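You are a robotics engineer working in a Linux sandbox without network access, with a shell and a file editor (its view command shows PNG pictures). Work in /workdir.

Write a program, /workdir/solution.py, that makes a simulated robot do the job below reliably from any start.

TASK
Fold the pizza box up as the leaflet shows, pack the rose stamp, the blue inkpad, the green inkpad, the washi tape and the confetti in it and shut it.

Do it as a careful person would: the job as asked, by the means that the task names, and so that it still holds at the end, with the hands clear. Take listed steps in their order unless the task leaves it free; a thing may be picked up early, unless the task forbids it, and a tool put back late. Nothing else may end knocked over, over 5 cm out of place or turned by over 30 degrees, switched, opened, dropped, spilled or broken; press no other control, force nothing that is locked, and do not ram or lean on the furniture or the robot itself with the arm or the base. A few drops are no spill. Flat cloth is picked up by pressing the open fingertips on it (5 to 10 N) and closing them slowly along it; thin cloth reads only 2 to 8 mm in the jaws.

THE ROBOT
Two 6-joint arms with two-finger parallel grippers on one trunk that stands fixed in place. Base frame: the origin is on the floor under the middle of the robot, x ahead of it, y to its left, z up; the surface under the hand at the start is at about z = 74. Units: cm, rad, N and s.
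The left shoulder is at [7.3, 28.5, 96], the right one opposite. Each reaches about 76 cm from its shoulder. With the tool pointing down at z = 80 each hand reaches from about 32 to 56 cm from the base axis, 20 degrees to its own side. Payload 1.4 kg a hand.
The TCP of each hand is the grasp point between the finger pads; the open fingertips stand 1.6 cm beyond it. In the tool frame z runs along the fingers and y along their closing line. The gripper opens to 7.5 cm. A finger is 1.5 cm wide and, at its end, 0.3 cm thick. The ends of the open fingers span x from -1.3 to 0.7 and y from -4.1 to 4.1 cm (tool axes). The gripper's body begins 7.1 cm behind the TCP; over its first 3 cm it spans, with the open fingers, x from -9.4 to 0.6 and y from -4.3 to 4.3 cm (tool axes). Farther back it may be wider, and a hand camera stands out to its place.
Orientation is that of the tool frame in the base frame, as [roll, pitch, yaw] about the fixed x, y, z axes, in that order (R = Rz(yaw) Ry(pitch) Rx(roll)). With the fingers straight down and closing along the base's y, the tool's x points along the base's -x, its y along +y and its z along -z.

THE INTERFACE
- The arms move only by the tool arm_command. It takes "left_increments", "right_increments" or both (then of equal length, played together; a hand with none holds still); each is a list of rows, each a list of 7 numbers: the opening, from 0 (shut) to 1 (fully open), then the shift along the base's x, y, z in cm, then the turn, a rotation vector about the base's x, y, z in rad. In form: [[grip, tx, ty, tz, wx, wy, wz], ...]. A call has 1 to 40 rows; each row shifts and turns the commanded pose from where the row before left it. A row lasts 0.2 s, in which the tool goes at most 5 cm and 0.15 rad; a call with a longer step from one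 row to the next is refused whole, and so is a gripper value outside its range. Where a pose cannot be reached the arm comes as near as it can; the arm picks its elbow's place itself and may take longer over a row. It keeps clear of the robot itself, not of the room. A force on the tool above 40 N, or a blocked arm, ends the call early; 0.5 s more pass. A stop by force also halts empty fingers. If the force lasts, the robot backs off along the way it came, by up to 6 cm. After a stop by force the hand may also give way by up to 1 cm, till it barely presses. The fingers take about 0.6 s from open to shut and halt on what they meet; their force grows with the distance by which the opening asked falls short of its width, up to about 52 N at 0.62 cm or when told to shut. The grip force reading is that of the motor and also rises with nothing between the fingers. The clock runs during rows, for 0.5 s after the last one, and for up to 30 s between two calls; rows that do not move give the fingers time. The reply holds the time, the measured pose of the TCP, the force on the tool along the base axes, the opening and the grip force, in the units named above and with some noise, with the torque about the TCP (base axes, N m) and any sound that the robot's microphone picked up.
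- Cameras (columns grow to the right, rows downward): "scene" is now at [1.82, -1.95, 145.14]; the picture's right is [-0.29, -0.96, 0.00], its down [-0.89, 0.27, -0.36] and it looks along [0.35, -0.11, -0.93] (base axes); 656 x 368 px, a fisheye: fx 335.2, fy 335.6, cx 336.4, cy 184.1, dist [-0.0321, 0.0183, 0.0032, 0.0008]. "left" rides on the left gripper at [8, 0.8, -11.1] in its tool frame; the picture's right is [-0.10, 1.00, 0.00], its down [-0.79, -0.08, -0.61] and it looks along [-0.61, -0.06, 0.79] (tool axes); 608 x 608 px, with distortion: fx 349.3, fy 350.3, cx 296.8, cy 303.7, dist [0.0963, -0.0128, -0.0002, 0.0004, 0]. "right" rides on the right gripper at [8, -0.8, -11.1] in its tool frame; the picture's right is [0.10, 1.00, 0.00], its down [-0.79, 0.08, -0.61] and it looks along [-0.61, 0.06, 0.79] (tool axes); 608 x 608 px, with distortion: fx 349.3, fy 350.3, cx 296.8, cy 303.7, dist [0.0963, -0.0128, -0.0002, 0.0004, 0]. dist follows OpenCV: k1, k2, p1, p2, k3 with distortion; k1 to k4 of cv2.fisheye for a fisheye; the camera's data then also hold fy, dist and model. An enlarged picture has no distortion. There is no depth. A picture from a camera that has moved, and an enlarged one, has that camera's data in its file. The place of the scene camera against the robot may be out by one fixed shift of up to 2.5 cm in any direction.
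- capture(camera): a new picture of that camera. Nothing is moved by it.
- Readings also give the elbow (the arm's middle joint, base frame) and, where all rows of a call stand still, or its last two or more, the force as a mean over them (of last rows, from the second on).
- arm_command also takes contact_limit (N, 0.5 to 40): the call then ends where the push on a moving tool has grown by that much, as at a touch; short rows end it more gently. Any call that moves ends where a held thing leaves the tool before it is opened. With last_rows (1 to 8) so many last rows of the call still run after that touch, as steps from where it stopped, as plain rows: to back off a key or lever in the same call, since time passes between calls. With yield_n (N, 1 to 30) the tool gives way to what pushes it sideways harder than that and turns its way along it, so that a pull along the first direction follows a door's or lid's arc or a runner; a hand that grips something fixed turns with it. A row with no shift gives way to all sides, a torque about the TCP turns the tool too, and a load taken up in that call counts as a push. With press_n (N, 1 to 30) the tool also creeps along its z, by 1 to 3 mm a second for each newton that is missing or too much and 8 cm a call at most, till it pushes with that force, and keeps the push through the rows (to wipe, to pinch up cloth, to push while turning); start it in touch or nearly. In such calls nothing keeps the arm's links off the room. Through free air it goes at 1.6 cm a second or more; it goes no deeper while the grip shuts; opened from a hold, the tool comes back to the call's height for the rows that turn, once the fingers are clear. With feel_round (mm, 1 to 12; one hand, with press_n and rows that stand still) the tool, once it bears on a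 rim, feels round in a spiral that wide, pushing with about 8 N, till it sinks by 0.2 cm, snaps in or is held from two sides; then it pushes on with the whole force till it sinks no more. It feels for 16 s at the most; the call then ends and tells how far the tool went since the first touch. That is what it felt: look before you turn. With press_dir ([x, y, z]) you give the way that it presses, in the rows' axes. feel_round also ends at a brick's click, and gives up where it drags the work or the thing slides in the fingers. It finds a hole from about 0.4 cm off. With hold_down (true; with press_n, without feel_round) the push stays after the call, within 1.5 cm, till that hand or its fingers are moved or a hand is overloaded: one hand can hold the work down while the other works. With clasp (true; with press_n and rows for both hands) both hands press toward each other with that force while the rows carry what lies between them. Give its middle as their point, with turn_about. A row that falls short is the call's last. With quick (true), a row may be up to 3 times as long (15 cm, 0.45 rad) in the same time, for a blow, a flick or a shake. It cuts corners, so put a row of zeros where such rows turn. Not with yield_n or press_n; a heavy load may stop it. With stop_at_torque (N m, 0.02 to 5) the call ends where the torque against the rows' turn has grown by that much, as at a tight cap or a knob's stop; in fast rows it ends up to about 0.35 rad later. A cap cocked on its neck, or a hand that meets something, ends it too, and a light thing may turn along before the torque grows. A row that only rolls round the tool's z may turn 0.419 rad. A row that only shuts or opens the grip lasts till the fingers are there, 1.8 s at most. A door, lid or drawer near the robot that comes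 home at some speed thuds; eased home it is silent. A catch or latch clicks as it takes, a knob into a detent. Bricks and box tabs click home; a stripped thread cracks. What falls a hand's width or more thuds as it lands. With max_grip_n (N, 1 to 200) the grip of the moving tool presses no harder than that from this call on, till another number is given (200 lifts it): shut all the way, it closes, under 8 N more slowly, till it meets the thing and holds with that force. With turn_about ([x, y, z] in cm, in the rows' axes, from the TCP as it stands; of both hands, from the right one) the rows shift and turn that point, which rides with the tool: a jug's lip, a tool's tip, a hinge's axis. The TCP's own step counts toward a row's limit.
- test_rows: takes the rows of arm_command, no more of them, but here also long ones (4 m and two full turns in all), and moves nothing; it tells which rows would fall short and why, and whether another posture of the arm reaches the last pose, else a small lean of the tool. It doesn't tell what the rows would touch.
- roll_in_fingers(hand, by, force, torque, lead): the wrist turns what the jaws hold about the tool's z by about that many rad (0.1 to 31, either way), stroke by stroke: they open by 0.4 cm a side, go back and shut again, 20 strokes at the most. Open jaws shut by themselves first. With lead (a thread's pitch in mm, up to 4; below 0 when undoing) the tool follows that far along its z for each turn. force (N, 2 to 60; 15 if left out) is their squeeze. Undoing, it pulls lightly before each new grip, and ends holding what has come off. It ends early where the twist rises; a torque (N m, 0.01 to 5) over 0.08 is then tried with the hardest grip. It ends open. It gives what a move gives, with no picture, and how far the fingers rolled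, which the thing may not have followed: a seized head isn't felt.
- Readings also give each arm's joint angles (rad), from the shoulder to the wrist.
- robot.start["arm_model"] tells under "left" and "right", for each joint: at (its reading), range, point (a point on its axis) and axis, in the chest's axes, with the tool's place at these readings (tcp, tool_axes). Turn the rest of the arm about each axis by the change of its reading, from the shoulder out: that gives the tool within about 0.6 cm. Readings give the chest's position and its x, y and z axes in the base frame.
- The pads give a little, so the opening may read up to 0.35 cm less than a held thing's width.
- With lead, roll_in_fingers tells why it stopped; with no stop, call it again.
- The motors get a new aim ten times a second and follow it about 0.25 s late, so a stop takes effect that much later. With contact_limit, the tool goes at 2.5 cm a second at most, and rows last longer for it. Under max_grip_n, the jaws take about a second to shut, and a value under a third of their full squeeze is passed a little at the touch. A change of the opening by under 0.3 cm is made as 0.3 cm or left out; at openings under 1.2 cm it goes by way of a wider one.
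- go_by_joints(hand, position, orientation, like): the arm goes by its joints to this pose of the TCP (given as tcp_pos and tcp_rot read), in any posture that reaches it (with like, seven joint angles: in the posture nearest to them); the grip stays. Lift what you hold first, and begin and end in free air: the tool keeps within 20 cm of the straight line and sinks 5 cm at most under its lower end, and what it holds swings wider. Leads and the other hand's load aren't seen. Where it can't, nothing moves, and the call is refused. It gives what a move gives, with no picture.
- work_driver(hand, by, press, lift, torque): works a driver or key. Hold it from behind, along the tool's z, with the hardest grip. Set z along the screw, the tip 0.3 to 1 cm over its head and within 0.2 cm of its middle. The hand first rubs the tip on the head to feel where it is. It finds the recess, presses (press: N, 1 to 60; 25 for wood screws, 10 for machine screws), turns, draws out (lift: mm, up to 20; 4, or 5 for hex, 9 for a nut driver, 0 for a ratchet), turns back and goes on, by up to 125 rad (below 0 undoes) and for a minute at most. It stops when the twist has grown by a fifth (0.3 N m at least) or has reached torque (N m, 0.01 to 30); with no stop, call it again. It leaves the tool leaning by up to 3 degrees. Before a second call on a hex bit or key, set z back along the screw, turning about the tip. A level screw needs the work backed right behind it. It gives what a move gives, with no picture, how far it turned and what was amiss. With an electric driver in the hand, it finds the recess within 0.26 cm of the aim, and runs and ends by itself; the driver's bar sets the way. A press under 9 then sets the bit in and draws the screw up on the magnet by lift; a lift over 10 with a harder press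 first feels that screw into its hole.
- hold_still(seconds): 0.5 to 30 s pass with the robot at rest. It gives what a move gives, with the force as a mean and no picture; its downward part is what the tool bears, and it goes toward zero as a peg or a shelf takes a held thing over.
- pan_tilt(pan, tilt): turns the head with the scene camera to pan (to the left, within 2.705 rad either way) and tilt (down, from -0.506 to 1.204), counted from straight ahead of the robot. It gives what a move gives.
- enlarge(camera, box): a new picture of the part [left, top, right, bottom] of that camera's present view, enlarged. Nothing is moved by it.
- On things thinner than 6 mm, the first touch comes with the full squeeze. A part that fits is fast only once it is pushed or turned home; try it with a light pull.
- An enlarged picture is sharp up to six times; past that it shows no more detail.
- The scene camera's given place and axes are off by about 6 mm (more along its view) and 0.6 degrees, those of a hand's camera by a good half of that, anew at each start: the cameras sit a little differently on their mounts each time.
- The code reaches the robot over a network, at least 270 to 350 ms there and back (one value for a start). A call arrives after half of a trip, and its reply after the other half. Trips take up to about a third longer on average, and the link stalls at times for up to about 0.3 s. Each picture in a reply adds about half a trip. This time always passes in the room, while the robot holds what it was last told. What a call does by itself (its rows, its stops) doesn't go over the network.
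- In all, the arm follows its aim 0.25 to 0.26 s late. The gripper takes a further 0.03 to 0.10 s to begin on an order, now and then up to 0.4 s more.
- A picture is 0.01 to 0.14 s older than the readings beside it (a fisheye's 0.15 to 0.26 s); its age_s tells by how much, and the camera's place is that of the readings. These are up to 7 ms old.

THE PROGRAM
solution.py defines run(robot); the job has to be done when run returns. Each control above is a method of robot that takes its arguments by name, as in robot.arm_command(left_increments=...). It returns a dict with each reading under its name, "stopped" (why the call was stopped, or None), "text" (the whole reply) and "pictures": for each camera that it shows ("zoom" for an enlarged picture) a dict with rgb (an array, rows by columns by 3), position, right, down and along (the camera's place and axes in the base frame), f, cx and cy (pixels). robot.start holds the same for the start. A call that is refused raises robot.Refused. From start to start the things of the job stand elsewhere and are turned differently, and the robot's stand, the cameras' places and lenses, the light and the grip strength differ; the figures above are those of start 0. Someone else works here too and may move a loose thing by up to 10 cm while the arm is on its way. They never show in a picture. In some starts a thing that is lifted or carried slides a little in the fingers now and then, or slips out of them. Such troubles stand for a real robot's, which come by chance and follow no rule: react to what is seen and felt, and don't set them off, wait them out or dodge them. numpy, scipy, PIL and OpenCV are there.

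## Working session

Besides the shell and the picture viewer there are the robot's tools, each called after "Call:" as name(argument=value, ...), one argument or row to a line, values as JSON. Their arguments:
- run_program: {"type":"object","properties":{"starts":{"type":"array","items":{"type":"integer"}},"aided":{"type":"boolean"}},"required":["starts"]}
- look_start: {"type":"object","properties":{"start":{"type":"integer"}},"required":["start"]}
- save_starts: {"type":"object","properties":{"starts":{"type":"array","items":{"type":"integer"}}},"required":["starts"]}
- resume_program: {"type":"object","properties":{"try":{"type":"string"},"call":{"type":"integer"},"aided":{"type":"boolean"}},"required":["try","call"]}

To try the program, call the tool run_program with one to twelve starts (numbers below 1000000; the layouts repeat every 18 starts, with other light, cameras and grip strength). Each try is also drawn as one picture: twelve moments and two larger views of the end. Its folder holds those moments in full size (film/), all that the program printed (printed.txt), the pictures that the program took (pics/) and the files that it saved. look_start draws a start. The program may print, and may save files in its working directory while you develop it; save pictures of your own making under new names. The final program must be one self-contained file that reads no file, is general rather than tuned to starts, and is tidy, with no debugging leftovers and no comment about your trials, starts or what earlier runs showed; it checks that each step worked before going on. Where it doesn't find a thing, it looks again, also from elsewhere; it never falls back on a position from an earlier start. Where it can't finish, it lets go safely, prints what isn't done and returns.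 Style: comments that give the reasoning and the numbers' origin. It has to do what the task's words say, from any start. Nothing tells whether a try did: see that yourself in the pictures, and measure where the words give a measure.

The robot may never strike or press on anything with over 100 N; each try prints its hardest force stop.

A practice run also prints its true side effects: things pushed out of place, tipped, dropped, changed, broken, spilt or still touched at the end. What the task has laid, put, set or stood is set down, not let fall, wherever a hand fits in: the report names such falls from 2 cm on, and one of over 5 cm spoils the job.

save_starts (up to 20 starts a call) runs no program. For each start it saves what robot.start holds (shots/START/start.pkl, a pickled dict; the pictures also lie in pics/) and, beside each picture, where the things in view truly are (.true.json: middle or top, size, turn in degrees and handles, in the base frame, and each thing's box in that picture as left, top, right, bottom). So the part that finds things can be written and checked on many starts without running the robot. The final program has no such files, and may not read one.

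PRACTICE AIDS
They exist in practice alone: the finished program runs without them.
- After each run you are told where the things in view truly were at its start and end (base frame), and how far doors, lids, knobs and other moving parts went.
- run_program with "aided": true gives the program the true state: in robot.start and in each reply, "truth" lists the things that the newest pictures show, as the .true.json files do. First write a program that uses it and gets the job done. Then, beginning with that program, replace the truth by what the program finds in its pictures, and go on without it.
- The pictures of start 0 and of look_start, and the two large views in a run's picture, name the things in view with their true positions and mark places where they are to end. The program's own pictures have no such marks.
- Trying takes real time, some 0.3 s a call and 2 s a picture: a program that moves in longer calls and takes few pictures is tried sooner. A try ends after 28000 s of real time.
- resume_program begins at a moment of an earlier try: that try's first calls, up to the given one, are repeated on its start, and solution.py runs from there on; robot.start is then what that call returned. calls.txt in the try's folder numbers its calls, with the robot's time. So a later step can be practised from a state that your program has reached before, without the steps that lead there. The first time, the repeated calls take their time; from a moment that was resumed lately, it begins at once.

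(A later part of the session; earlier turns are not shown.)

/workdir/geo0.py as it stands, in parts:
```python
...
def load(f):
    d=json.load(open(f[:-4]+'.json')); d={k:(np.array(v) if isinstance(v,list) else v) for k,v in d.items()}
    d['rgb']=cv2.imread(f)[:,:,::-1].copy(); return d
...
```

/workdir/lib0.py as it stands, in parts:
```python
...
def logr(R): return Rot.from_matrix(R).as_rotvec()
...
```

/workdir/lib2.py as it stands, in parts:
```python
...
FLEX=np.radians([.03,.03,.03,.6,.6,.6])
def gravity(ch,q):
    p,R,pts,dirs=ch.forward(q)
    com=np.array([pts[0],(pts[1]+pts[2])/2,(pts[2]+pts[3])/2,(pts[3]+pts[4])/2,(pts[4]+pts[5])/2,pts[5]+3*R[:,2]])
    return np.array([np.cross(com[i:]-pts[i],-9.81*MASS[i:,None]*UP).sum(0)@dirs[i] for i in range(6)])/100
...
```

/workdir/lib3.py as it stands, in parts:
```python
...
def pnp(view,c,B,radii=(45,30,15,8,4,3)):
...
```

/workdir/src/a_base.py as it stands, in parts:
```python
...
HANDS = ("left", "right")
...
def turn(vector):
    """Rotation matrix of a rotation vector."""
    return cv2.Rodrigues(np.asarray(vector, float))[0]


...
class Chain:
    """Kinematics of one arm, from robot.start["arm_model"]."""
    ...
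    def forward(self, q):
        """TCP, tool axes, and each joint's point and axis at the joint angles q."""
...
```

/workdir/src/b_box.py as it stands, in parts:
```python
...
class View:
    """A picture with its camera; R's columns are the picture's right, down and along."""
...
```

Call:
run_program(
  starts=[16,5,9],
  aided=true,
)

```text
start 16: the program ran to its end; ended at 451 s after 319 calls; force stops 0; side effects: none; picture: runs/054_start16/film.png
truly, at the start (base frame, cm): pizza box middle [42.8, 14.5, 74.1], turned 0.0 degrees; rose stamp middle [49.5, -10.6, 75.4], turned -85.0 degrees; blue inkpad middle [56.7, -10.4, 75.3], turned -94.0 degrees; green inkpad middle [56.7, -17.6, 75.3], turned -86.0 degrees; washi tape middle [49.5, -17.7, 75.3], turned -90.0 degrees; confetti middle [42.3, -14.0, 75.4], turned -90.0 degrees; pizza box left front ear middle [32.2, 4.8, 74.1], turned to -0.0 degrees (shut 90.0, open 0.0); pizza box left side middle [32.1, 14.5, 74.1], turned to -0.0 degrees (shut 90.0, open 0.0); pizza box front wall middle [42.8, 4.8, 74.1], turned to -0.0 degrees (shut 90.0, open 0.0); pizza box wall top middle [42.8, 2.0, 74.1], turned to -0.0 degrees (shut 90.0, open 0.0); pizza box inner wall middle [42.8, -0.8, 74.1], turned to -0.0 degrees (shut 90.0, open 0.0); pizza box left back ear middle [32.2, 24.1, 74.1], turned to 0.0 degrees (shut 90.0, open 0.0); pizza box back wall middle [42.8, 24.1, 74.1], turned to -0.0 degrees (shut 90.0, open 0.0); pizza box right front ear middle [53.5, 4.8, 74.1], turned to -0.0 degrees (shut 90.0, open 0.0); pizza box right side middle [53.6, 14.5, 74.1], turned to -0.0 degrees (shut 90.0, open 0.0); pizza box left lid wing middle [33.2, 33.7, 74.1], turned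 to 0.0 degrees (shut 90.0, open 0.0)
truly, at the end (base frame, cm): pizza box middle [42.6, 13.0, 74.1], turned 0.0 degrees; rose stamp middle [49.5, -10.6, 75.4], turned -85.0 degrees; pizza box inside top [42.6, 13.1, 74.2], turned 0.0 degrees; blue inkpad middle [56.7, -10.4, 75.3], turned -94.0 degrees; green inkpad middle [56.7, -17.6, 75.3], turned -86.0 degrees; washi tape middle [49.5, -17.7, 75.3], turned -90.0 degrees; confetti middle [42.3, -14.0, 75.4], turned -90.0 degrees; pizza box left lid wing middle [33.1, 32.2, 74.1], turned to 0.0 degrees (shut 90.0, open 0.0); pizza box lid flap middle [42.8, 40.6, 74.1], turned to -0.0 degrees (shut 90.0, open 0.0); pizza box lid middle [42.8, 31.8, 74.1], turned to 0.0 degrees (shut 90.0, open 0.0); pizza box left back ear middle [32.0, 22.6, 74.1], turned to 0.2 degrees (shut 90.0, open 0.0); gift goods tray middle [49.5, -14.0, 74.6], turned -90.0 degrees; pizza box back wall middle [42.7, 22.6, 74.1], turned to 0.0 degrees (shut 90.0, open 0.0); pizza box right lid wing middle [52.5, 32.1, 74.2], turned to 0.8 degrees (shut 90.0, open 0.0); pizza box inner wall middle [42.5, -2.3, 74.1], turned to -0.0 degrees (shut 90.0, open 0.0); pizza box left side middle [31.9, 13.1, 74.1], turned to 0.1 degrees (shut 90.0, open 0.0)
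truly, parts that move: pizza box left front ear turns from 90 (shut) to 0 (open) degrees: -0 at the start, -0 to -0 on the way, 0 at the end; pizza box left side turns from 90 (shut) to 0 (open) degrees: -0 at the start, -0 to 0.1 on the way, 0.1 at the end; pizza box front wall turns from 90 (shut) to 0 (open) degrees: -0 at the start, -0 to -0 on the way, 0 at the end; pizza box wall top turns from 90 (shut) to 0 (open) degrees: -0 at the start, -0 to -0 on the way, 0 at the end; pizza box inner wall turns from 90 (shut) to 0 (open) degrees: -0 at the start, -0 to -0 on the way, -0 at the end; pizza box left back ear turns from 90 (shut) to 0 (open) degrees: 0 at the start, 0 to 0.2 on the way, 0.2 at the end; pizza box back wall turns from 90 (shut) to 0 (open) degrees: -0 at the start, -0 to 0.3 on the way, 0 at the end; pizza box right front ear turns from 90 (shut) to 0 (open) degrees: -0 at the start, -0 to 0.1 on the way, 0.1 at the end
left cal [ 1.04 -1.87  1.1  -1.28  1.57 -0.96] [ 0.    0.16 -0.09] 6
right cal [ 0.55 -0.16 -0.31 -0.84  0.36  2.06] [0.04 0.14 0.04] 6
unreachable right [48.81 12.98 80.54] 40.0 [ 0.7   2.06  0.03  1.54  1.21 -0.34]
clipped right [ 0.   -0.02  0.25 -0.04  0.    0.  ]
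NOTE ['stopped in row 9 (right hand): the arm was blocked; the commanded pose is now the measured one']

start 5: the program ran to its end; ended at 421 s after 319 calls; force stops 0; side effects: none; picture: runs/054_start5/film.png
truly, at the start (base frame, cm): pizza box middle [37.0, 19.5, 74.1], turned 3.0 degrees; rose stamp middle [45.7, -8.8, 75.4], turned -82.0 degrees; pizza box inside top [37.0, 19.7, 74.2], turned 3.0 degrees; blue inkpad middle [52.9, -8.3, 75.3], turned -91.0 degrees; green inkpad middle [53.2, -15.5, 75.3], turned -84.0 degrees; washi tape middle [46.0, -15.9, 75.3], turned -87.0 degrees; confetti middle [38.7, -12.6, 75.4], turned -87.0 degrees; gift goods tray middle [45.9, -12.2, 74.6], turned -87.0 degrees; pizza box left side middle [26.3, 18.9, 74.1], turned to -0.0 degrees (shut 90.0, open 0.0); pizza box left front ear middle [26.8, 9.2, 74.1], turned to -0.0 degrees (shut 90.0, open 0.0); pizza box front wall middle [37.5, 9.9, 74.1], turned to -0.0 degrees (shut 90.0, open 0.0); pizza box wall top middle [37.7, 7.0, 74.1], turned to -0.0 degrees (shut 90.0, open 0.0); pizza box left back ear middle [25.8, 28.5, 74.1], turned to 0.0 degrees (shut 90.0, open 0.0); pizza box inner wall middle [37.8, 4.2, 74.1], turned to -0.0 degrees (shut 90.0, open 0.0); pizza box back wall middle [36.4, 29.1, 74.1], turned to -0.0 degrees (shut 90.0, open 0.0); pizza box right side middle [47.7, 20.1, 74.1], turned to -0.0 degrees (shut 90.0, open 0.0)
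truly, at the end (base frame, cm): pizza box middle [36.1, 15.9, 74.1], turned 5.0 degrees; rose stamp middle [45.7, -8.8, 75.4], turned -82.0 degrees; pizza box inside top [36.1, 16.0, 74.3], turned 5.0 degrees; blue inkpad middle [52.9, -8.3, 75.3], turned -91.0 degrees; green inkpad middle [53.2, -15.5, 75.3], turned -84.0 degrees; washi tape middle [46.0, -15.9, 75.3], turned -87.0 degrees; confetti middle [38.7, -12.6, 75.4], turned -87.0 degrees; pizza box lid flap middle [33.6, 43.4, 74.1], turned to 0.0 degrees (shut 90.0, open 0.0); pizza box left lid wing middle [24.7, 34.1, 74.1], turned to 0.3 degrees (shut 90.0, open 0.0); pizza box lid middle [34.4, 34.6, 74.1], turned to -0.0 degrees (shut 90.0, open 0.0); pizza box left back ear middle [24.6, 24.4, 74.2], turned to 0.3 degrees (shut 90.0, open 0.0); pizza box right lid wing middle [44.0, 35.9, 74.1], turned to 0.1 degrees (shut 90.0, open 0.0); pizza box back wall middle [35.2, 25.5, 74.1], turned to -0.0 degrees (shut 90.0, open 0.0); pizza box right back ear middle [45.9, 26.4, 74.2], turned to 0.3 degrees (shut 90.0, open 0.0); gift goods tray middle [45.9, -12.2, 74.6], turned -87.0 degrees; pizza box left side middle [25.5, 14.9, 74.1], turned to 0.5 degrees (shut 90.0, open 0.0)
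truly, parts that move: pizza box left side turns from 90 (shut) to 0 (open) degrees: -0 at the start, -0 to 0.5 on the way, 0.5 at the end; pizza box left front ear turns from 90 (shut) to 0 (open) degrees: -0 at the start, -0 to 0.2 on the way, 0.2 at the end; pizza box front wall turns from 90 (shut) to 0 (open) degrees: -0 at the start, -0 to 0.2 on the way, 0 at the end; pizza box wall top turns from 90 (shut) to 0 (open) degrees: -0 at the start, -0 to -0 on the way, -0 at the end; pizza box left back ear turns from 90 (shut) to 0 (open) degrees: 0 at the start, 0 to 0.3 on the way, 0.3 at the end; pizza box inner wall turns from 90 (shut) to 0 (open) degrees: -0 at the start, -0 to -0 on the way, -0 at the end; pizza box back wall turns from 90 (shut) to 0 (open) degrees: -0 at the start, -0 to -0 on the way, -0 at the end; pizza box right side turns from 90 (shut) to 0 (open) degrees: -0 at the start, -0 to 0.3 on the way, 0.2 at the end
left cal [-2.4   1.82 -1.78  2.36 -1.08  1.24] [0.05 0.33 0.04] 6
right cal [ 0.21  0.69 -0.91 -0.12  1.39 -0.44] [0.05 0.24 0.12] 6
unreachable right [43.09 18.3  80.54] 18.59 [ 0.83  1.7   0.03  1.42  1.22 -0.33]
clipped right [0.   0.   0.24 0.   0.   0.  ]

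start 9: the program ran to its end; ended at 435 s after 319 calls; force stops 0; side effects: none; picture: runs/054_start9/film.png
truly, at the start (base frame, cm): pizza box middle [39.2, 20.8, 74.1], turned -5.0 degrees; rose stamp middle [40.3, -10.1, 75.4], turned 1.0 degrees; pizza box inside top [39.2, 20.9, 74.2], turned -5.0 degrees; blue inkpad middle [40.6, -2.9, 75.3], turned -7.0 degrees; green inkpad middle [47.7, -3.3, 75.3], turned 0.0 degrees; washi tape middle [47.4, -10.5, 75.3], turned -4.0 degrees; confetti middle [43.2, -17.5, 75.4], turned -4.0 degrees; pizza box left front ear middle [27.8, 12.0, 74.1], turned to -0.0 degrees (shut 90.0, open 0.0); pizza box left side middle [28.5, 21.6, 74.1], turned to -0.0 degrees (shut 90.0, open 0.0); pizza box wall top middle [38.2, 8.3, 74.1], turned to -0.0 degrees (shut 90.0, open 0.0); pizza box front wall middle [38.4, 11.1, 74.1], turned to -0.0 degrees (shut 90.0, open 0.0); pizza box inner wall middle [38.0, 5.5, 74.1], turned to -0.0 degrees (shut 90.0, open 0.0); folded cream t-shirt middle [56.2, -40.5, 77.1], turned -89.0 degrees; folded cream t-shirt middle [56.5, -40.1, 75.0], turned -91.0 degrees; pizza box left back ear middle [29.3, 31.2, 74.1], turned to 0.0 degrees (shut 90.0, open 0.0); pizza box right front ear middle [49.1, 10.2, 74.1], turned to -0.0 degrees (shut 90.0, open 0.0)
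truly, at the end (base frame, cm): pizza box middle [39.2, 20.8, 74.1], turned -5.0 degrees; rose stamp middle [40.3, -10.1, 75.4], turned 1.0 degrees; pizza box inside top [39.2, 20.9, 74.2], turned -5.0 degrees; blue inkpad middle [40.6, -2.9, 75.3], turned -7.0 degrees; green inkpad middle [47.7, -3.3, 75.3], turned 0.0 degrees; washi tape middle [47.4, -10.5, 75.3], turned -4.0 degrees; confetti middle [43.2, -17.5, 75.4], turned -4.0 degrees; pizza box left lid wing middle [31.1, 40.7, 74.1], turned to 0.0 degrees (shut 90.0, open 0.0); pizza box left back ear middle [29.3, 31.2, 74.1], turned to 0.0 degrees (shut 90.0, open 0.0); pizza box lid middle [40.7, 39.5, 74.1], turned to 0.0 degrees (shut 90.0, open 0.0); pizza box lid flap middle [41.5, 48.3, 74.1], turned to 0.0 degrees (shut 90.0, open 0.0); pizza box back wall middle [40.0, 30.4, 74.1], turned to -0.0 degrees (shut 90.0, open 0.0); pizza box left side middle [28.5, 21.6, 74.1], turned to -0.0 degrees (shut 90.0, open 0.0); pizza box right lid wing middle [50.4, 39.1, 74.1], turned to 0.0 degrees (shut 90.0, open 0.0); gift goods tray middle [43.7, -10.3, 74.6], turned -4.0 degrees; pizza box right back ear middle [50.6, 29.4, 74.1], turned to 0.0 degrees (shut 90.0, open 0.0)
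truly, parts that move: pizza box left front ear turns from 90 (shut) to 0 (open) degrees: -0 at the start, -0 to -0 on the way, -0 at the end; pizza box left side turns from 90 (shut) to 0 (open) degrees: -0 at the start, -0 to -0 on the way, -0 at the end; pizza box wall top turns from 90 (shut) to 0 (open) degrees: -0 at the start, -0 to -0 on the way, -0 at the end; pizza box front wall turns from 90 (shut) to 0 (open) degrees: -0 at the start, -0 to -0 on the way, -0 at the end; pizza box inner wall turns from 90 (shut) to 0 (open) degrees: -0 at the start, -0 to -0 on the way, -0 at the end; pizza box left back ear turns from 90 (shut) to 0 (open) degrees: 0 at the start, 0 to 0 on the way, 0 at the end; pizza box right front ear turns from 90 (shut) to 0 (open) degrees: -0 at the start, -0 to -0 on the way, -0 at the end; pizza box back wall turns from 90 (shut) to 0 (open) degrees: -0 at the start, -0 to -0 on the way, -0 at the end
no pnp (148, np.float64(0.08147387051983564), array([0.28, 0.53, 0.14, 0.12, 0.08, 0.31]))
left cal [-2.29  4.41 -3.51  3.58 -0.93 -2.64] [0.06 0.01 0.23] 5
right cal [ 1.22 -0.86  0.83 -2.26  1.8  -0.23] [ 0.21 -0.06 -0.16] 6
```

```bash
cd /workdir; ls -la --time-style=full-iso runs/05[4-6]*/D.pkl
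```

```text
-rw-r--r-- 1 agent agent 56278279 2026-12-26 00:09:34.173260874 +0000 runs/054_start16/D.pkl
-rw-r--r-- 1 agent agent 56278077 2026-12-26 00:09:02.781259550 +0000 runs/054_start5/D.pkl
-rw-r--r-- 1 agent agent 56278084 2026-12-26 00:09:00.273259445 +0000 runs/054_start9/D.pkl
```

```bash
cd /workdir; cat src/a_base.py src/b_box.py lib1.py lib2.py lib3.py > dev0.py; cat > an9.py <<'E'
from dev0 import *
for st in (16,5,9):
    start,c,B,D,X=pickle.load(open(f'runs/054_start{st}/D.pkl','rb'))
    for h in HANDS:
        ch=Chain(start,h); d=[x for x in D if x['h']==h]
        if any(x['stop'] for x in d): print('stops')
        big=[x for i,x in enumerate(d) if i%9 in (1,2,3)]
        E=np.array([x['qm']-x['qc'] for x in big]); S=np.array([np.sign(x['qc']-x['qb']) for x in big]); G=np.array([gravity(ch,x['qc']) for x in big])
        print(st,h)
        for j in range(6):
            A=np.c_[S[:,j],G[:,j],np.ones(len(S))]; k=np.linalg.lstsq(A,E[:,j],rcond=None)[0]; r=E[:,j]-A@k
            print('  j',j,'fric,grav,const mrad',k*1e3,'res',round(r.std()*1e3,2),'G rng',G[:,j].min().round(2),G[:,j].max().round(2))
        if st==16 and h=='left':
            for x,p in zip(d[3:18],d[2:17]): print((x['qc']-x['qb'])*1e3,(x['qm']-p['qm'])*1e3,(x['qm']-x['qc'])*1e3,x['F'])
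E
python3 an9.py
```

```text
16 left
  j 0 fric,grav,const mrad [-2.79  0.   -1.15] res 2.24 G rng 0.0 0.0
  j 1 fric,grav,const mrad [-6.8  -0.06 -0.15] res 3.01 G rng 5.32 10.34
  j 2 fric,grav,const mrad [ -3.74   4.43 -13.25] res 4.71 G rng 3.13 4.63
  j 3 fric,grav,const mrad [-3.59  8.56 -4.84] res 5.06 G rng -0.03 0.8
  j 4 fric,grav,const mrad [-3.31 -3.    0.87] res 2.84 G rng -0.22 0.28
  j 5 fric,grav,const mrad [     -4.85 -412854.97       0.07] res 2.65 G rng -0.0 0.0
[-30.  20. -30. -60.  60. 100.] [-18.66  10.21 -27.64 -48.86  54.3   94.46] [ 3.4  -2.66 -1.44 11.18 -2.74 -5.05] [-1.7 -0.3 -1.1]
[-3. -3.  3.  3.  3.  3.] [ -4.48   0.07   5.76 -10.49   1.39   8.17] [ 1.92  0.41  1.33 -2.31 -4.36  0.12] [0.9 0.1 0.5]
[ 6. -6. -6.  6. -6. -6.] [ 3.01 -0.95 -0.75  3.89 -0.94 -2.12] [-1.06  5.47  6.56 -4.42  0.71  4.  ] [-0.3 -0.3 -1.1]
[-12. -12.  12. -12. -12. -12.] [-11.78 -10.39   6.09  -9.26 -10.59 -15.17] [-0.84  7.09  0.65 -1.68  2.12  0.83] [ 3.7  0.4 -1.4]
[ 24. -24.  24. -24. -24.  24.] [ 21.47 -19.76  14.14 -10.92 -23.98  16.44] [-3.37 11.35 -9.24 11.39  2.14 -6.73] [1.4 0.7 0.3]
[0. 0. 0. 0. 0. 0.] [-0.65  0.13  0.28  0.01 -0.31 -0.71] [-4.03 11.48 -8.95 11.4   1.83 -7.44] [ 1.8 -0.1 -0.8]
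[ 30. -20.  30. -60. -60. 100.] [ 840.71 -147.95   79.32  -69.08 1021.79 -107.29] [-2.36  2.61 -4.1   6.93  3.28 -5.95] [1.8 0.7 0.7]
[ -30.     20.01  -29.96   59.92   60.01 -100.  ] [-22.26   4.56 -19.34  51.52  58.65 -84.62] [  5.38 -12.84   6.57  -1.55   1.93   9.43] [ 1.2 -2.2  0.5]
[ -30.   20.  -30.   60.   60. -100.] [ -28.51   23.32  -30.69   58.     56.76 -103.11] [ 6.87 -9.52  5.88 -3.55 -1.31  6.32] [ 2.  -1.6 -0.6]
[ 30. -20.  30. -60. -60. 100.] [ 22.44  -4.02  16.85 -42.09 -57.89  93.19] [-0.69  6.47 -7.27 14.36  0.8  -0.5 ] [-0.6  2.4 -0.8]
[-3.  3. -3. -3. -3.  3.] [-2.82 -1.36  0.27 -4.71 -2.25  1.91] [-0.5   2.1  -4.01 12.65  1.55 -1.58] [-1.2  1.3 -0.2]
[-6.  6. -6.  6.  6.  6.] [-2.23  1.21 -0.12 -1.03  2.33  8.64] [ 3.27 -2.69  1.87  5.62 -2.12  1.06] [-0.2  1.   0.9]
[-12. -12.  12.  12.  12. -12.] [-10.22  -1.68   2.78   9.16  13.4   -4.27] [ 5.05  7.65 -7.35  2.75 -0.71  8.78] [ 1.7 -2.4 -1.7]
[-24. -24. -24.  24.  24.  24.] [-28.97 -27.63 -13.15  21.51  23.2   12.9 ] [ 0.08  4.02  3.51  0.26 -1.51 -2.31] [-0.5  0.8 -1.7]
[0. 0. 0. 0. 0. 0.] [ 0.26  0.2  -0.28  0.19  0.14  0.24] [ 0.34  4.22  3.22  0.46 -1.37 -2.07] [ 0.  -0.7 -0.2]
16 right
  j 0 fric,grav,const mrad [-2.8   0.    4.52] res 7.29 G rng 0.0 0.0
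  j 1 fric,grav,const mrad [-10.24  -6.6   59.76] res 15.32 G rng 7.52 11.98
  j 2 fric,grav,const mrad [  -4.88   73.73 -314.14] res 55.59 G rng 4.27 5.07
  j 3 fric,grav,const mrad [ -0.06 -29.23  -8.55] res 55.65 G rng 0.11 0.85
  j 4 fric,grav,const mrad [ -5.61 -33.5   19.56] res 28.97 G rng -0.21 0.31
  j 5 fric,grav,const mrad [     -4.91 3523690.38       2.51] res 10.41 G rng -0.0 0.0
5 left
  j 0 fric,grav,const mrad [-2.08  0.   -0.28] res 2.4 G rng 0.0 0.0
  j 1 fric,grav,const mrad [-4.51  0.48  0.98] res 2.47 G rng 1.88 10.32
  j 2 fric,grav,const mrad [-3.32 -4.36 12.36] res 3.53 G rng 3.07 4.51
  j 3 fric,grav,const mrad [-4.35 -9.37  6.9 ] res 3.11 G rng -0.01 0.91
  j 4 fric,grav,const mrad [-5.74  4.4  -0.18] res 3.19 G rng -0.21 0.24
  j 5 fric,grav,const mrad [      -4.14 -1851866.53       -0.78] res 3.51 G rng -0.0 0.0
5 right
  j 0 fric,grav,const mrad [-2.91  0.    1.27] res 3.89 G rng 0.0 0.0
  j 1 fric,grav,const mrad [-10.77 -11.3  102.15] res 41.29 G rng 7.54 11.77
  j 2 fric,grav,const mrad [  -2.57   20.69 -100.51] res 16.38 G rng 4.05 5.11
  j 3 fric,grav,const mrad [ -4.85  43.7  -28.63] res 17.69 G rng -0.28 0.9
  j 4 fric,grav,const mrad [ -9.85 -77.33 -10.42] res 55.19 G rng -0.14 0.27
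  j 5 fric,grav,const mrad [-5.85  0.    5.29] res 14.38 G rng -0.0 0.0
9 left
  j 0 fric,grav,const mrad [-1.95  0.   -2.93] res 3.25 G rng 0.0 0.0
  j 1 fric,grav,const mrad [-4.9  -0.33  2.45] res 3.28 G rng 2.76 10.18
  j 2 fric,grav,const mrad [-3.88  0.88 -3.87] res 5.05 G rng 3.24 4.6
  j 3 fric,grav,const mrad [-3.99  5.84 -1.59] res 5.61 G rng 0.04 0.95
  j 4 fric,grav,const mrad [-3.53  2.66 -1.51] res 2.97 G rng -0.2 0.22
  j 5 fric,grav,const mrad [    -4.72 550597.1      -2.57] res 2.87 G rng -0.0 0.0
9 right
  j 0 fric,grav,const mrad [-2.01  0.    0.5 ] res 2.55 G rng 0.0 0.0
  j 1 fric,grav,const mrad [-8.93  0.32 -3.23] res 3.83 G rng 8.2 11.16
  j 2 fric,grav,const mrad [  0.61   9.16 -40.5 ] res 8.02 G rng 4.31 5.14
  j 3 fric,grav,const mrad [-4.72 -4.88  3.78] res 6.37 G rng 0.26 0.88
  j 4 fric,grav,const mrad [-4.61  5.64  0.77] res 2.53 G rng -0.25 0.23
  j 5 fric,grav,const mrad [    -3.24 420000.93     -0.64] res 3.66 G rng -0.0 0.0
```

```bash
cd /workdir; cat > an10.py <<'E'
from dev0 import *
OBS={}
for st in (16,5,9):
    start,c,B,D,X=pickle.load(open(f'runs/054_start{st}/D.pkl','rb'))
    for h in HANDS:
        if h=='right' and st!=9: continue
        ch=Chain(start,h); d=[x for x in D if x['h']==h and 'pic' in x]; x0=X[h]; O=[]
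        for x in d:
            v=View(x['pic']); p,R=x['meas']; q=x['qm']; cp=R.T@(v.p-p); cR=R.T@v.R
            pt,Rt,_,_=ch.forward(q+x0[:6]+FLEX*gravity(ch,q)); v.p=pt+Rt@(cp+x0[6:9]); v.R=Rt@turn(x0[9:12])@cR
            res=pnp(v,c,B,radii=(30,15,8,4,3,3))
            if res is None or res[2].max()>.15: continue
            O.append(dict(q=q,g=gravity(ch,q),s=np.sign(x['qc']-x['qb']),cp=cp,cR=cR,p=v.p,R=v.R,sd=res[2],med=res[1]))
        OBS[st,h]=(ch,O,c); print(st,h,len(O),np.median([o['med'] for o in O]))
pickle.dump(OBS,open('w/obs.pkl','wb'))
E
python3 an10.py; cat > an11.py <<'E'
from dev0 import *
OBS=pickle.load(open('w/obs.pkl','rb'))
for key,(ch,O,c) in OBS.items():
    def res(x,mode):
        r=[]
        for o in O:
            dq=x[:6]+FLEX*o['g']*(1 if mode==0 else 0)
            if mode>=1: dq=dq+x[15:21]*o['g']*.01
            if mode>=2: dq=dq+x[21:27]*o['s']*.01
            if mode>=3: dq=dq+x[27:33]*np.tanh(o['g']/.03)*.01
            if mode>=4: dq=dq+x[33:39]*(o['q']-np.array([0,.7,1.2,.8,1.57,0]))*.01
            p,R,_,_=ch.forward(o['q']+dq); Y=turn([0,0,x[14]]); p=c+Y@(p-c)+[x[12],x[13],0]; R=Y@R
            Rc=R@turn(x[9:12])@o['cR']; pc=p+R@(o['cp']+x[6:9]); Dm=o['R']@Rc.T; tip=p+1.6*R[:,2]
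            r.append(np.r_[o['p']+Dm@(tip-pc)-tip,20*logr(Dm)])
        return np.r_[np.ravel(r),.1*np.r_[x[:6]/.04,x[6:9]/.3,x[9:12]/.006,x[12:14]/.05,x[14]/.005,x[15:]/2]]
    print(key)
    for mode in range(5):
        s=least_squares(res,np.zeros(39),args=(mode,)); r=s.fun[:6*len(O)].reshape(-1,6)
        print(mode,'rms',r.std(0),'flex',s.x[15:21]*.573,'bk',s.x[21:27]*.573,'play',s.x[27:33]*.573,'gain%',s.x[33:39])
    print('  off',np.degrees(s.x[:6]),'cam',s.x[6:9],np.degrees(s.x[9:12]))
E
python3 an11.py
```

```text
16 left 6 0.10677922203537998
5 left 10 0.11104303310650235
9 left 12 0.14718345449150683
9 right 15 0.1098067087446731
(16, 'left')
0 rms [0.13 0.12 0.03 0.02 0.01 0.12] flex [0. 0. 0. 0. 0. 0.] bk [0. 0. 0. 0. 0. 0.] play [0. 0. 0. 0. 0. 0.] gain% [0. 0. 0. 0. 0. 0.]
1 rms [0.06 0.11 0.03 0.03 0.02 0.11] flex [-0.    0.17 -0.24 -0.84  0.97 -0.  ] bk [0. 0. 0. 0. 0. 0.] play [0. 0. 0. 0. 0. 0.] gain% [0. 0. 0. 0. 0. 0.]
2 rms [0.05 0.04 0.02 0.03 0.02 0.11] flex [-0.    0.17 -0.16 -0.83  0.97 -0.  ] bk [-0.16 -0.01  0.   -0.    0.01  0.01] play [0. 0. 0. 0. 0. 0.] gain% [0. 0. 0. 0. 0. 0.]
3 rms [0.05 0.04 0.02 0.03 0.02 0.11] flex [-0.    0.19 -0.18 -0.84 -0.03 -0.  ] bk [-0.16 -0.01  0.   -0.    0.01  0.01] play [-0.   -0.32  0.17 -0.1   0.29 -0.  ] gain% [0. 0. 0. 0. 0. 0.]
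4 rms [0.04 0.04 0.02 0.05 0.02 0.08] flex [-0.    0.13 -0.07 -0.4  -0.02 -0.  ] bk [-0.16 -0.02  0.   -0.01  0.01  0.01] play [-0.   -0.24  0.21 -0.16  0.47 -0.  ] gain% [-0.11  0.5  -0.76  0.49  0.41  0.43]
  off [ 0.73 -0.98  0.83 -0.63  1.07 -1.24] cam [ 0.18  0.43 -0.55] [ 0.23 -0.15 -0.09]
(5, 'left')
0 rms [0.18 0.31 0.22 0.12 0.09 0.1 ] flex [0. 0. 0. 0. 0. 0.] bk [0. 0. 0. 0. 0. 0.] play [0. 0. 0. 0. 0. 0.] gain% [0. 0. 0. 0. 0. 0.]
1 rms [0.14 0.31 0.12 0.1  0.14 0.08] flex [ 0.   -0.31  0.18 -1.64 -0.24  0.  ] bk [0. 0. 0. 0. 0. 0.] play [0. 0. 0. 0. 0. 0.] gain% [0. 0. 0. 0. 0. 0.]
2 rms [0.14 0.31 0.12 0.1  0.15 0.07] flex [-0.   -0.31  0.19 -1.63 -0.23 -0.  ] bk [-0.11 -0.03 -0.   -0.   -0.05 -0.01] play [0. 0. 0. 0. 0. 0.] gain% [0. 0. 0. 0. 0. 0.]
3 rms [0.13 0.29 0.12 0.11 0.15 0.08] flex [-0.   -0.31  0.16 -1.62 -1.94  0.  ] bk [-0.11 -0.03 -0.   -0.   -0.05 -0.01] play [ 0.    0.66 -0.37  0.64  0.4  -0.  ] gain% [0. 0. 0. 0. 0. 0.]
4 rms [0.06 0.17 0.11 0.1  0.14 0.12] flex [-0.   -0.27  0.23 -2.7   0.07 -0.  ] bk [-0.11 -0.03  0.    0.   -0.05 -0.01] play [-0.    0.7  -0.66  0.73  0.37 -0.  ] gain% [-2.84 -0.07  1.37  0.67  0.95 -0.37]
  off [-0.77  2.82 -2.64  2.93 -0.08  4.27] cam [-0.19  0.53 -0.17] [-0.07 -0.24 -0.26]
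(9, 'left')
0 rms [0.26 0.37 0.34 0.09 0.09 0.09] flex [0. 0. 0. 0. 0. 0.] bk [0. 0. 0. 0. 0. 0.] play [0. 0. 0. 0. 0. 0.] gain% [0. 0. 0. 0. 0. 0.]
1 rms [0.19 0.41 0.17 0.08 0.21 0.08] flex [ 0.   -0.35  0.01 -0.44 -0.89 -0.  ] bk [0. 0. 0. 0. 0. 0.] play [0. 0. 0. 0. 0. 0.] gain% [0. 0. 0. 0. 0. 0.]
2 rms [0.19 0.41 0.17 0.08 0.21 0.07] flex [-0.   -0.35  0.03 -0.43 -0.88  0.  ] bk [-0.12 -0.03 -0.   -0.01 -0.03 -0.05] play [0. 0. 0. 0. 0. 0.] gain% [0. 0. 0. 0. 0. 0.]
3 rms [0.19 0.41 0.17 0.08 0.21 0.07] flex [-0.   -0.35  0.04 -0.43 -1.55 -0.  ] bk [-0.12 -0.03 -0.   -0.01 -0.03 -0.05] play [ 0.    1.08 -0.82  1.21  0.12 -0.  ] gain% [0. 0. 0. 0. 0. 0.]
4 rms [0.09 0.21 0.17 0.09 0.16 0.19] flex [-0.   -0.09  0.05 -2.25  0.22 -0.  ] bk [-0.13 -0.02  0.01  0.   -0.03 -0.05] play [-0.    0.86 -1.35  1.44  0.19 -0.  ] gain% [-4.41 -0.88  3.82  1.59  0.66  0.02]
  off [-0.51  3.45 -5.41  5.73 -0.29 -0.07] cam [-0.02  0.11  0.61] [-0.01 -0.16 -0.04]
(9, 'right')
0 rms [0.11 0.11 0.13 0.07 0.05 0.08] flex [0. 0. 0. 0. 0. 0.] bk [0. 0. 0. 0. 0. 0.] play [0. 0. 0. 0. 0. 0.] gain% [0. 0. 0. 0. 0. 0.]
1 rms [0.1  0.11 0.11 0.08 0.06 0.08] flex [-0.    0.16 -0.22  0.09  0.87 -0.  ] bk [0. 0. 0. 0. 0. 0.] play [0. 0. 0. 0. 0. 0.] gain% [0. 0. 0. 0. 0. 0.]
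2 rms [0.04 0.09 0.11 0.08 0.06 0.06] flex [ 0.    0.15 -0.15  0.08  0.89 -0.  ] bk [-0.12 -0.01 -0.03 -0.01 -0.02 -0.04] play [0. 0. 0. 0. 0. 0.] gain% [0. 0. 0. 0. 0. 0.]
3 rms [0.03 0.09 0.11 0.08 0.05 0.07] flex [-0.    0.16 -0.14  0.04 -0.21 -0.  ] bk [-0.12 -0.01 -0.03 -0.01 -0.02 -0.04] play [ 0.   -0.37  0.38 -0.56  0.23  0.  ] gain% [0. 0. 0. 0. 0. 0.]
4 rms [0.03 0.08 0.11 0.06 0.05 0.06] flex [-0.   -0.1   0.03 -0.67 -0.14 -0.  ] bk [-0.12 -0.   -0.03 -0.01 -0.02 -0.01] play [-0.    0.08  0.28 -0.53  0.26 -0.  ] gain% [ 0.34  2.19 -0.5  -1.06  0.25  0.44]
  off [ 0.65  0.34  1.1  -2.1   0.93 -1.28] cam [ 0.09 -0.06 -0.56] [ 0.15  0.19 -0.02]
```

```bash
cd /workdir; cat > an12.py <<'E'
from dev0 import *
import glob
L=[]
for f in sorted(glob.glob('runs/0[0-5]*/log.pkl')):
    try: start,log=pickle.load(open(f,'rb'))
    except Exception as e: print(f,e); continue
    n=sum('pic' in l for l in log); print(f,n,sum(l.get('cam')=='scene' for l in log),end=' | ')
E
python3 an12.py; ls runs/033_start16/pics runs/047_start16/pics runs/032_start16/pics| head -80; cat mont.py; df -h . | tail -1
```

```text
runs/005_start11/log.pkl 42 0 | runs/006_start5/log.pkl 21 0 | runs/007_start16/log.pkl 21 0 | runs/008_start16/log.pkl 16 0 | runs/009_start16/log.pkl 8 0 | runs/010_start16/log.pkl 9 0 | runs/011_start16/log.pkl 2 0 | runs/012_start16/log.pkl 3 0 | runs/013_start16/log.pkl 7 0 | runs/014_start16/log.pkl 11 0 | runs/015_start16/log.pkl 7 0 | runs/016_start16/log.pkl 2 0 | runs/018_start16/log.pkl 8 1 | runs/019_start16/log.pkl 10 3 | runs/020_start16/log.pkl 12 2 | runs/021_start16/log.pkl 12 2 | runs/022_start16/log.pkl 8 1 | runs/023_start16/log.pkl 12 2 | runs/024_start16/log.pkl 14 2 | runs/025_start16/log.pkl 7 1 | runs/026_start16/log.pkl 14 2 | runs/028_start16/log.pkl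 12 2 | runs/029_start16/log.pkl 8 1 | runs/030_start16/log.pkl 8 1 | runs/031_start16/log.pkl 3 1 | runs/032_start16/log.pkl 8 2 | runs/033_start16/log.pkl 8 2 | runs/034_start16/log.pkl 8 1 | runs/035_start16/log.pkl 7 1 | runs/036_start16/log.pkl 16 2 | runs/037_start16/log.pkl 6 2 | runs/039_start16/log.pkl 7 1 | runs/040_start16/log.pkl 22 21 | runs/041_start16/log.pkl 20 17 | runs/042_start16/log.pkl 25 13 | runs/043_start16/log.pkl 18 1 | runs/044_start16/log.pkl 12 3 | runs/045_start16/log.pkl 14 1 | runs/046_start16/log.pkl 26 2 | runs/047_start16/log.pkl 34 3 | runs/048_start16/log.pkl 27 2 | runs/049_start16/log.pkl 24 2 | runs/053_start16/log.pkl 16 2 | runs/032_start16/pics:
270_scene.json
270_scene.png
273_scene.json
273_scene.png
275_left.json
275_left.png
286_left.json
286_left.png
300_left.json
300_left.png
309_left.json
309_left.png
321_left.json
321_left.png
335_left.json
335_left.png
345_scene.json
345_scene.png

runs/033_start16/pics:
297_scene.json
297_scene.png
303_left.json
303_left.png
312_left.json
312_left.png
324_left.json
324_left.png
338_left.json
338_left.png
348_scene.json
348_scene.png
353_right.json
353_right.png
362_right.json
362_right.png

runs/047_start16/pics:
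528_left.json
528_left.png
530_left.json
530_left.png
541_left.json
541_left.png
551_left.json
551_left.png
560_left.json
560_left.png
564_scene.json
564_scene.png
566_right.json
566_right.png
569_right.json
569_right.png
570_left.json
570_left.png
574_scene.json
574_scene.png
576_right.json
576_right.png
578_right.json
578_right.png
580_right.json
580_right.png
582_right.json
582_right.png
584_right.json
584_right.png
586_right.json
586_right.png
588_right.json
588_right.png
590_right.json
590_right.png
592_right.json
592_right.png
594_right.json
594_right.png
596_right.json
import sys,cv2,numpy as np,glob,os
def mont(files,out,cols=3,h=None):
    ims=[cv2.imread(f) for f in files]
    H=h or max(i.shape[0] for i in ims)
    ims=[cv2.resize(i,None,fx=H/max(i.shape[:2]),fy=H/max(i.shape[:2]),interpolation=cv2.INTER_AREA) for i in ims]
    H=max(i.shape[0] for i in ims);W=max(i.shape[1] for i in ims)
    cols=min(cols,len(ims)); rows=(len(ims)+cols-1)//cols
    M=np.zeros((rows*H,cols*W,3),np.uint8)
    for k,(i,f) in enumerate(zip(ims,files)):
        y,x=k//cols*H,k%cols*W
        M[y:y+i.shape[0],x:x+i.shape[1]]=i
        cv2.putText(M,os.path.basename(f)[:-4],(x+4,y+16),0,.5,(0,255,255),1)
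    cv2.imwrite(out,M)
if __name__=='__main__':
    mont(sys.argv[3:],'w/m.png',int(sys.argv[1]),int(sys.argv[2]))
/dev/vda        252G  2.8G   79G   4% /
```

```bash
cd /workdir; python3 mont.py 3 608 runs/033_start16/pics/{303_left,338_left,362_right}.png runs/047_start16/pics/{530_left,566_right,570_left}.png
```

```text
(no output)
```

View /workdir/w/m.png

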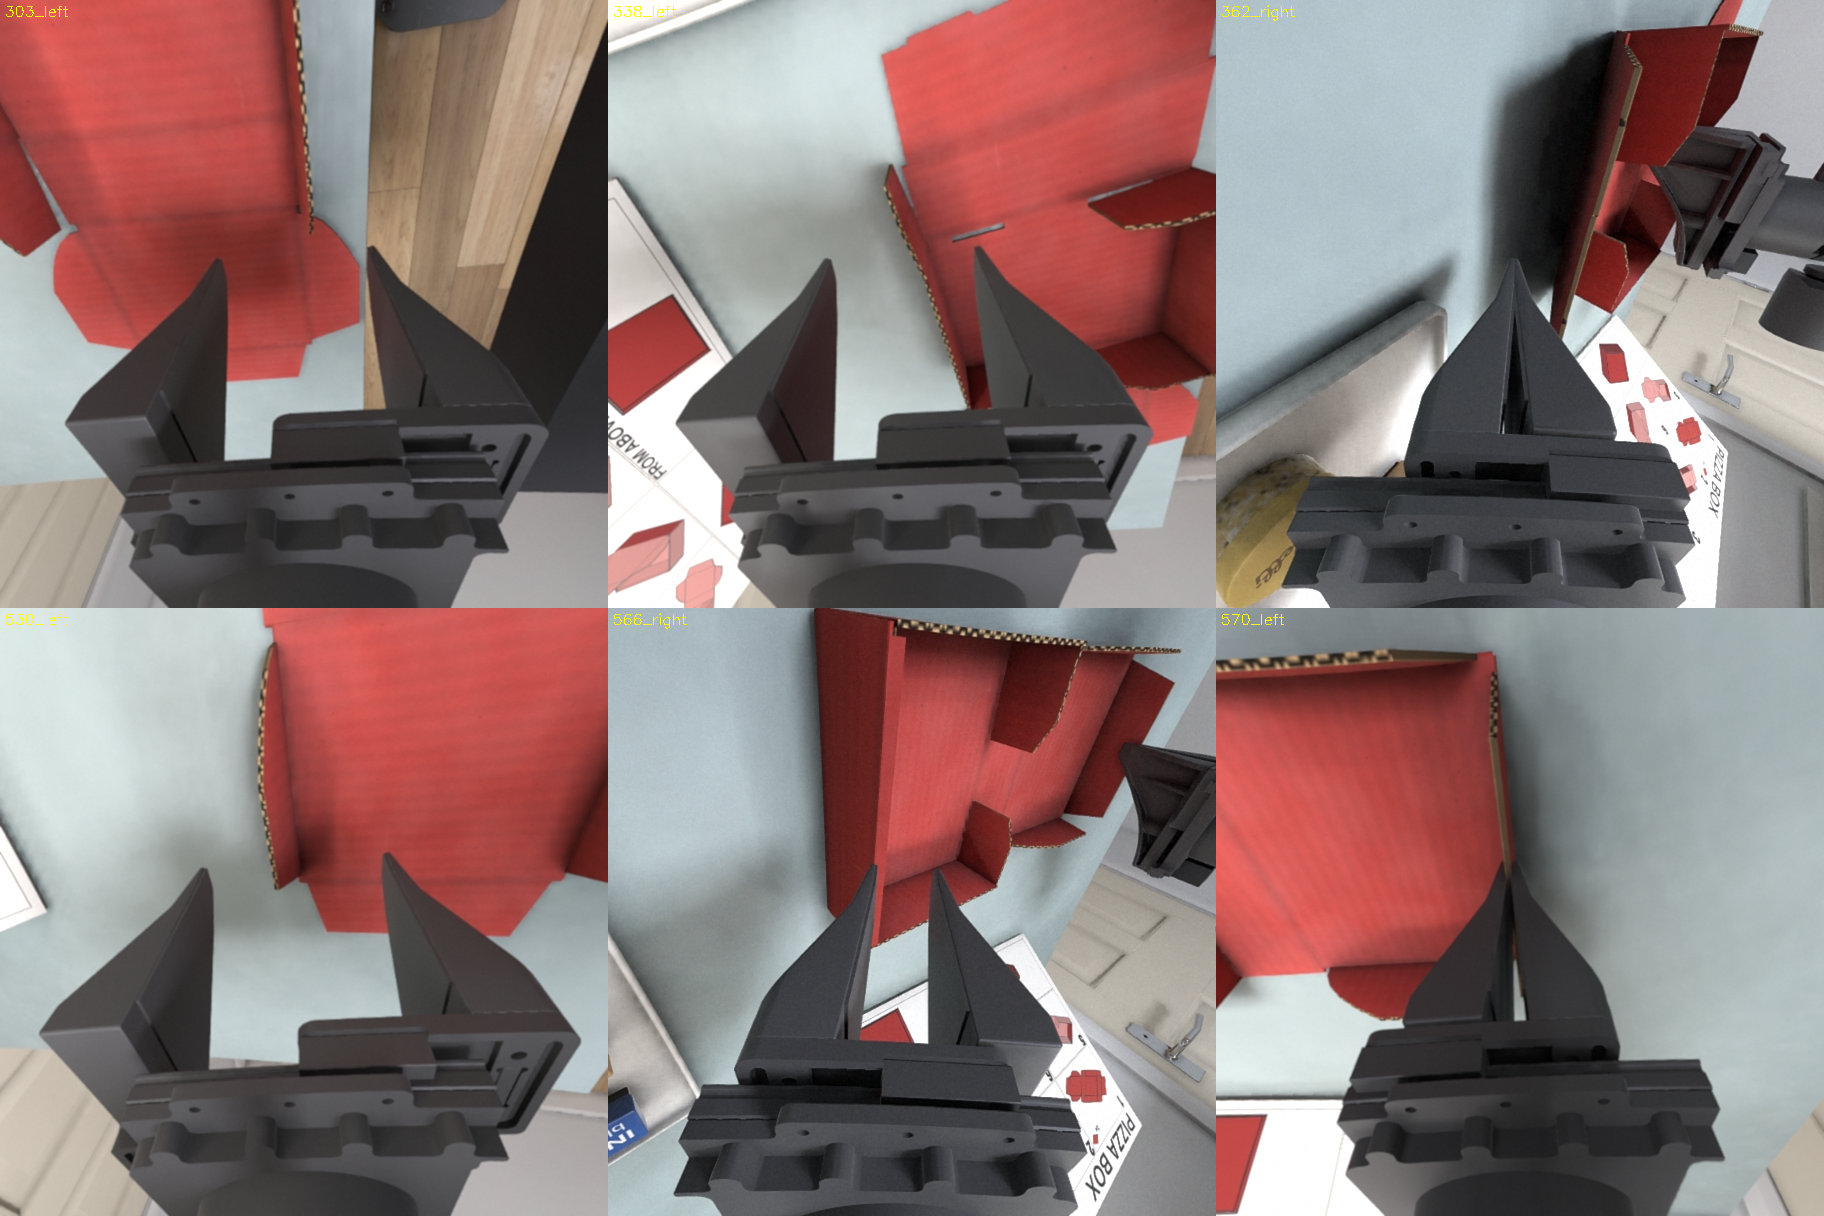

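```bash
cd /workdir; for i in $(seq 0 17); do cp shots/$i/pics/000_scene.png w/s$i.png; done; python3 mont.py 4 480 $(for i in $(seq 0 17); do echo w/s$i.png; done); python3 - <<'E'
import pickle,numpy as np
for i in range(18):
    s=pickle.load(open(f'shots/{i}/start.pkl','rb'))
    print(i,s['chest position'],np.round(s['chest axes'][0],3),s['left_tcp_pos'],s['right_tcp_pos'],s['head pan, tilt'],np.round(s['pictures']['scene']['position'],1))
print(s['arm_model'])
E
```

```text
0 [-0.0, 0.01, 96.01] [1. 0. 0.] [27.43, 1.36, 95.27] [25.23, -30.18, 102.32] [-0.295, 1.201] [  1.8  -2.  145.1]
1 [0.01, 0.0, 96.01] [1. 0. 0.] [26.9, 5.64, 95.28] [33.59, -20.83, 95.19] [-0.126, 0.909] [  4.7  -1.2 147.5]
2 [-0.0, 0.01, 96.0] [1. 0. 0.] [26.48, 7.24, 99.53] [36.24, -15.75, 95.21] [0.307, 0.691] [  5.8   3.3 149.7]
3 [-0.01, -0.0, 96.02] [1. 0. 0.] [26.67, 4.53, 95.25] [36.72, -30.0, 95.22] [0.471, 1.201] [  1.4   3.  145.1]
4 [0.01, -0.0, 95.99] [1. 0. 0.] [30.86, 12.66, 95.24] [29.55, -14.96, 101.2] [0.227, 0.84] [  5.1   2.2 148.2]
5 [-0.01, 0.01, 96.01] [1. 0. 0.] [29.78, 15.46, 101.48] [35.27, -17.75, 95.2] [0.585, 1.159] [  1.4   3.9 145.4]
6 [0.02, 0.03, 96.01] [1. 0. 0.] [27.37, 1.38, 95.29] [30.19, -25.4, 98.86] [-0.422, 0.906] [  4.   -3.9 147.5]
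7 [-0.01, -0.02, 96.0] [1. 0. 0.] [25.52, 9.74, 100.79] [36.99, -19.71, 95.19] [0.504, 0.806] [  4.3   4.9 148.5]
8 [-0.0, -0.01, 95.99] [1. 0. 0.] [35.13, 18.51, 95.26] [30.69, -13.31, 95.27] [0.075, 1.201] [  2.1   0.5 145.1]
9 [-0.01, 0.01, 95.99] [1. 0. 0.] [25.88, 8.94, 101.53] [32.48, -52.76, 95.2] [-0.407, 1.201] [  1.6  -2.7 145.1]
10 [-0.01, -0.03, 95.99] [1. 0. 0.] [33.23, 21.55, 95.18] [25.85, -8.54, 100.82] [0.358, 1.201] [  1.7   2.4 145.1]
11 [-0.01, 0.0, 96.0] [1. 0. 0.] [27.34, 1.96, 98.23] [33.73, -35.33, 95.23] [-0.054, 0.934] [  4.6  -0.5 147.3]
12 [-0.01, -0.0, 95.99] [1. 0. 0.] [26.81, 6.14, 99.64] [29.42, -26.35, 99.09] [0.592, 1.201] [  1.    3.7 145.1]
13 [0.0, 0.01, 95.98] [1. 0. 0.] [30.37, 14.2, 98.21] [26.62, -45.83, 97.19] [-0.257, 1.201] [  1.9  -1.7 145.1]
14 [0.01, -0.01, 95.99] [1. 0. 0.] [35.75, 16.78, 95.25] [30.72, -12.04, 99.61] [0.016, 0.88] [  5.    0.2 147.8]
15 [0.0, 0.02, 96.01] [1. 0. 0.] [29.01, 16.79, 101.39] [35.81, -16.65, 95.22] [0.665, 1.201] [  0.7   4.1 145.1]
16 [-0.01, -0.01, 96.0] [1. 0. 0.] [26.72, 5.6, 95.29] [30.06, -55.63, 95.29] [0.553, 0.833] [  3.9   5.2 148.2]
17 [-0.01, 0.02, 95.99] [1. 0. 0.] [26.09, 7.82, 98.94] [36.05, -16.03, 95.21] [-0.48, 1.168] [  1.6  -3.2 145.4]
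{'left': {'at': [0.73251, 0.21782, 0.0, 1.54584, 1.37096, 1.56312, 0.73025], 'range': [[-2.58309, 3.01942], [-1.53589, 2.05949], [0.0, 0.0], [0.03491, 3.05433], [-1.53589, 1.53589], [0.03491, 3.10669], [-2.05949, 2.05949]], 'point': [[6.0, 30.0, -4.09], [7.49, 28.66, 0.0], [7.49, 28.66, 0.0], [11.73, 24.85, 25.78], [30.46, 8.0, 26.97], [33.44, 5.33, 19.6], [30.5, 7.93, 16.04]], 'axis': [[0.0, 0.0, -1.0], [0.6687, 0.7436, 0.0], [0.0, 0.0, 0.0], [0.6687, 0.7436, 0.0], [0.6687, 0.7436, 0.0], [0.7435, -0.6687, 0.0069], [-0.0001, 0.0103, 0.9999]], 'slides': [False, False, False, False, False, False, False], 'tcp': [26.1, 7.8, 2.94], 'tool_axes': [[-1.0, 0.0022, -0.0001], [0.0022, 0.9999, -0.0103], [0.0001, -0.0103, -0.9999]]}, 'right': {'at': [0.38293, 0.38729, 0.0, 1.47184, 1.28194, 1.56573, 0.3824], 'range': [[-2.58309, 3.01942], [-1.53589, 2.05949], [0.0, 0.0], [0.03491, 3.05433], [-1.53589, 1.53589], [0.03491, 3.10669], [-2.05949, 2.05949]], 'point': [[6.0, -30.0, -4.09], [7.85, -29.25, 0.0], [7.85, -29.25, 0.0], [17.1, -25.53, 24.45], [40.47, -16.11, 23.23], [44.14, -14.64, 15.84], [40.47, -16.1, 12.3]], 'axis': [[0.0, 0.0, 1.0], [-0.3736, 0.9276, 0.0], [0.0, 0.0, 0.0], [-0.3736, 0.9276, 0.0], [-0.3736, 0.9276, 0.0], [-0.9276, -0.3736, -0.0007], [-0.0013, 0.005, -1.0]], 'slides': [False, False, False, False, False, False, False], 'tcp': [36.06, -16.03, -0.79], 'tool_axes': [[-1.0, -0.0004, 0.0013], [-0.0004, 1.0, 0.005], [-0.0013, 0.005, -1.0]]}}
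```

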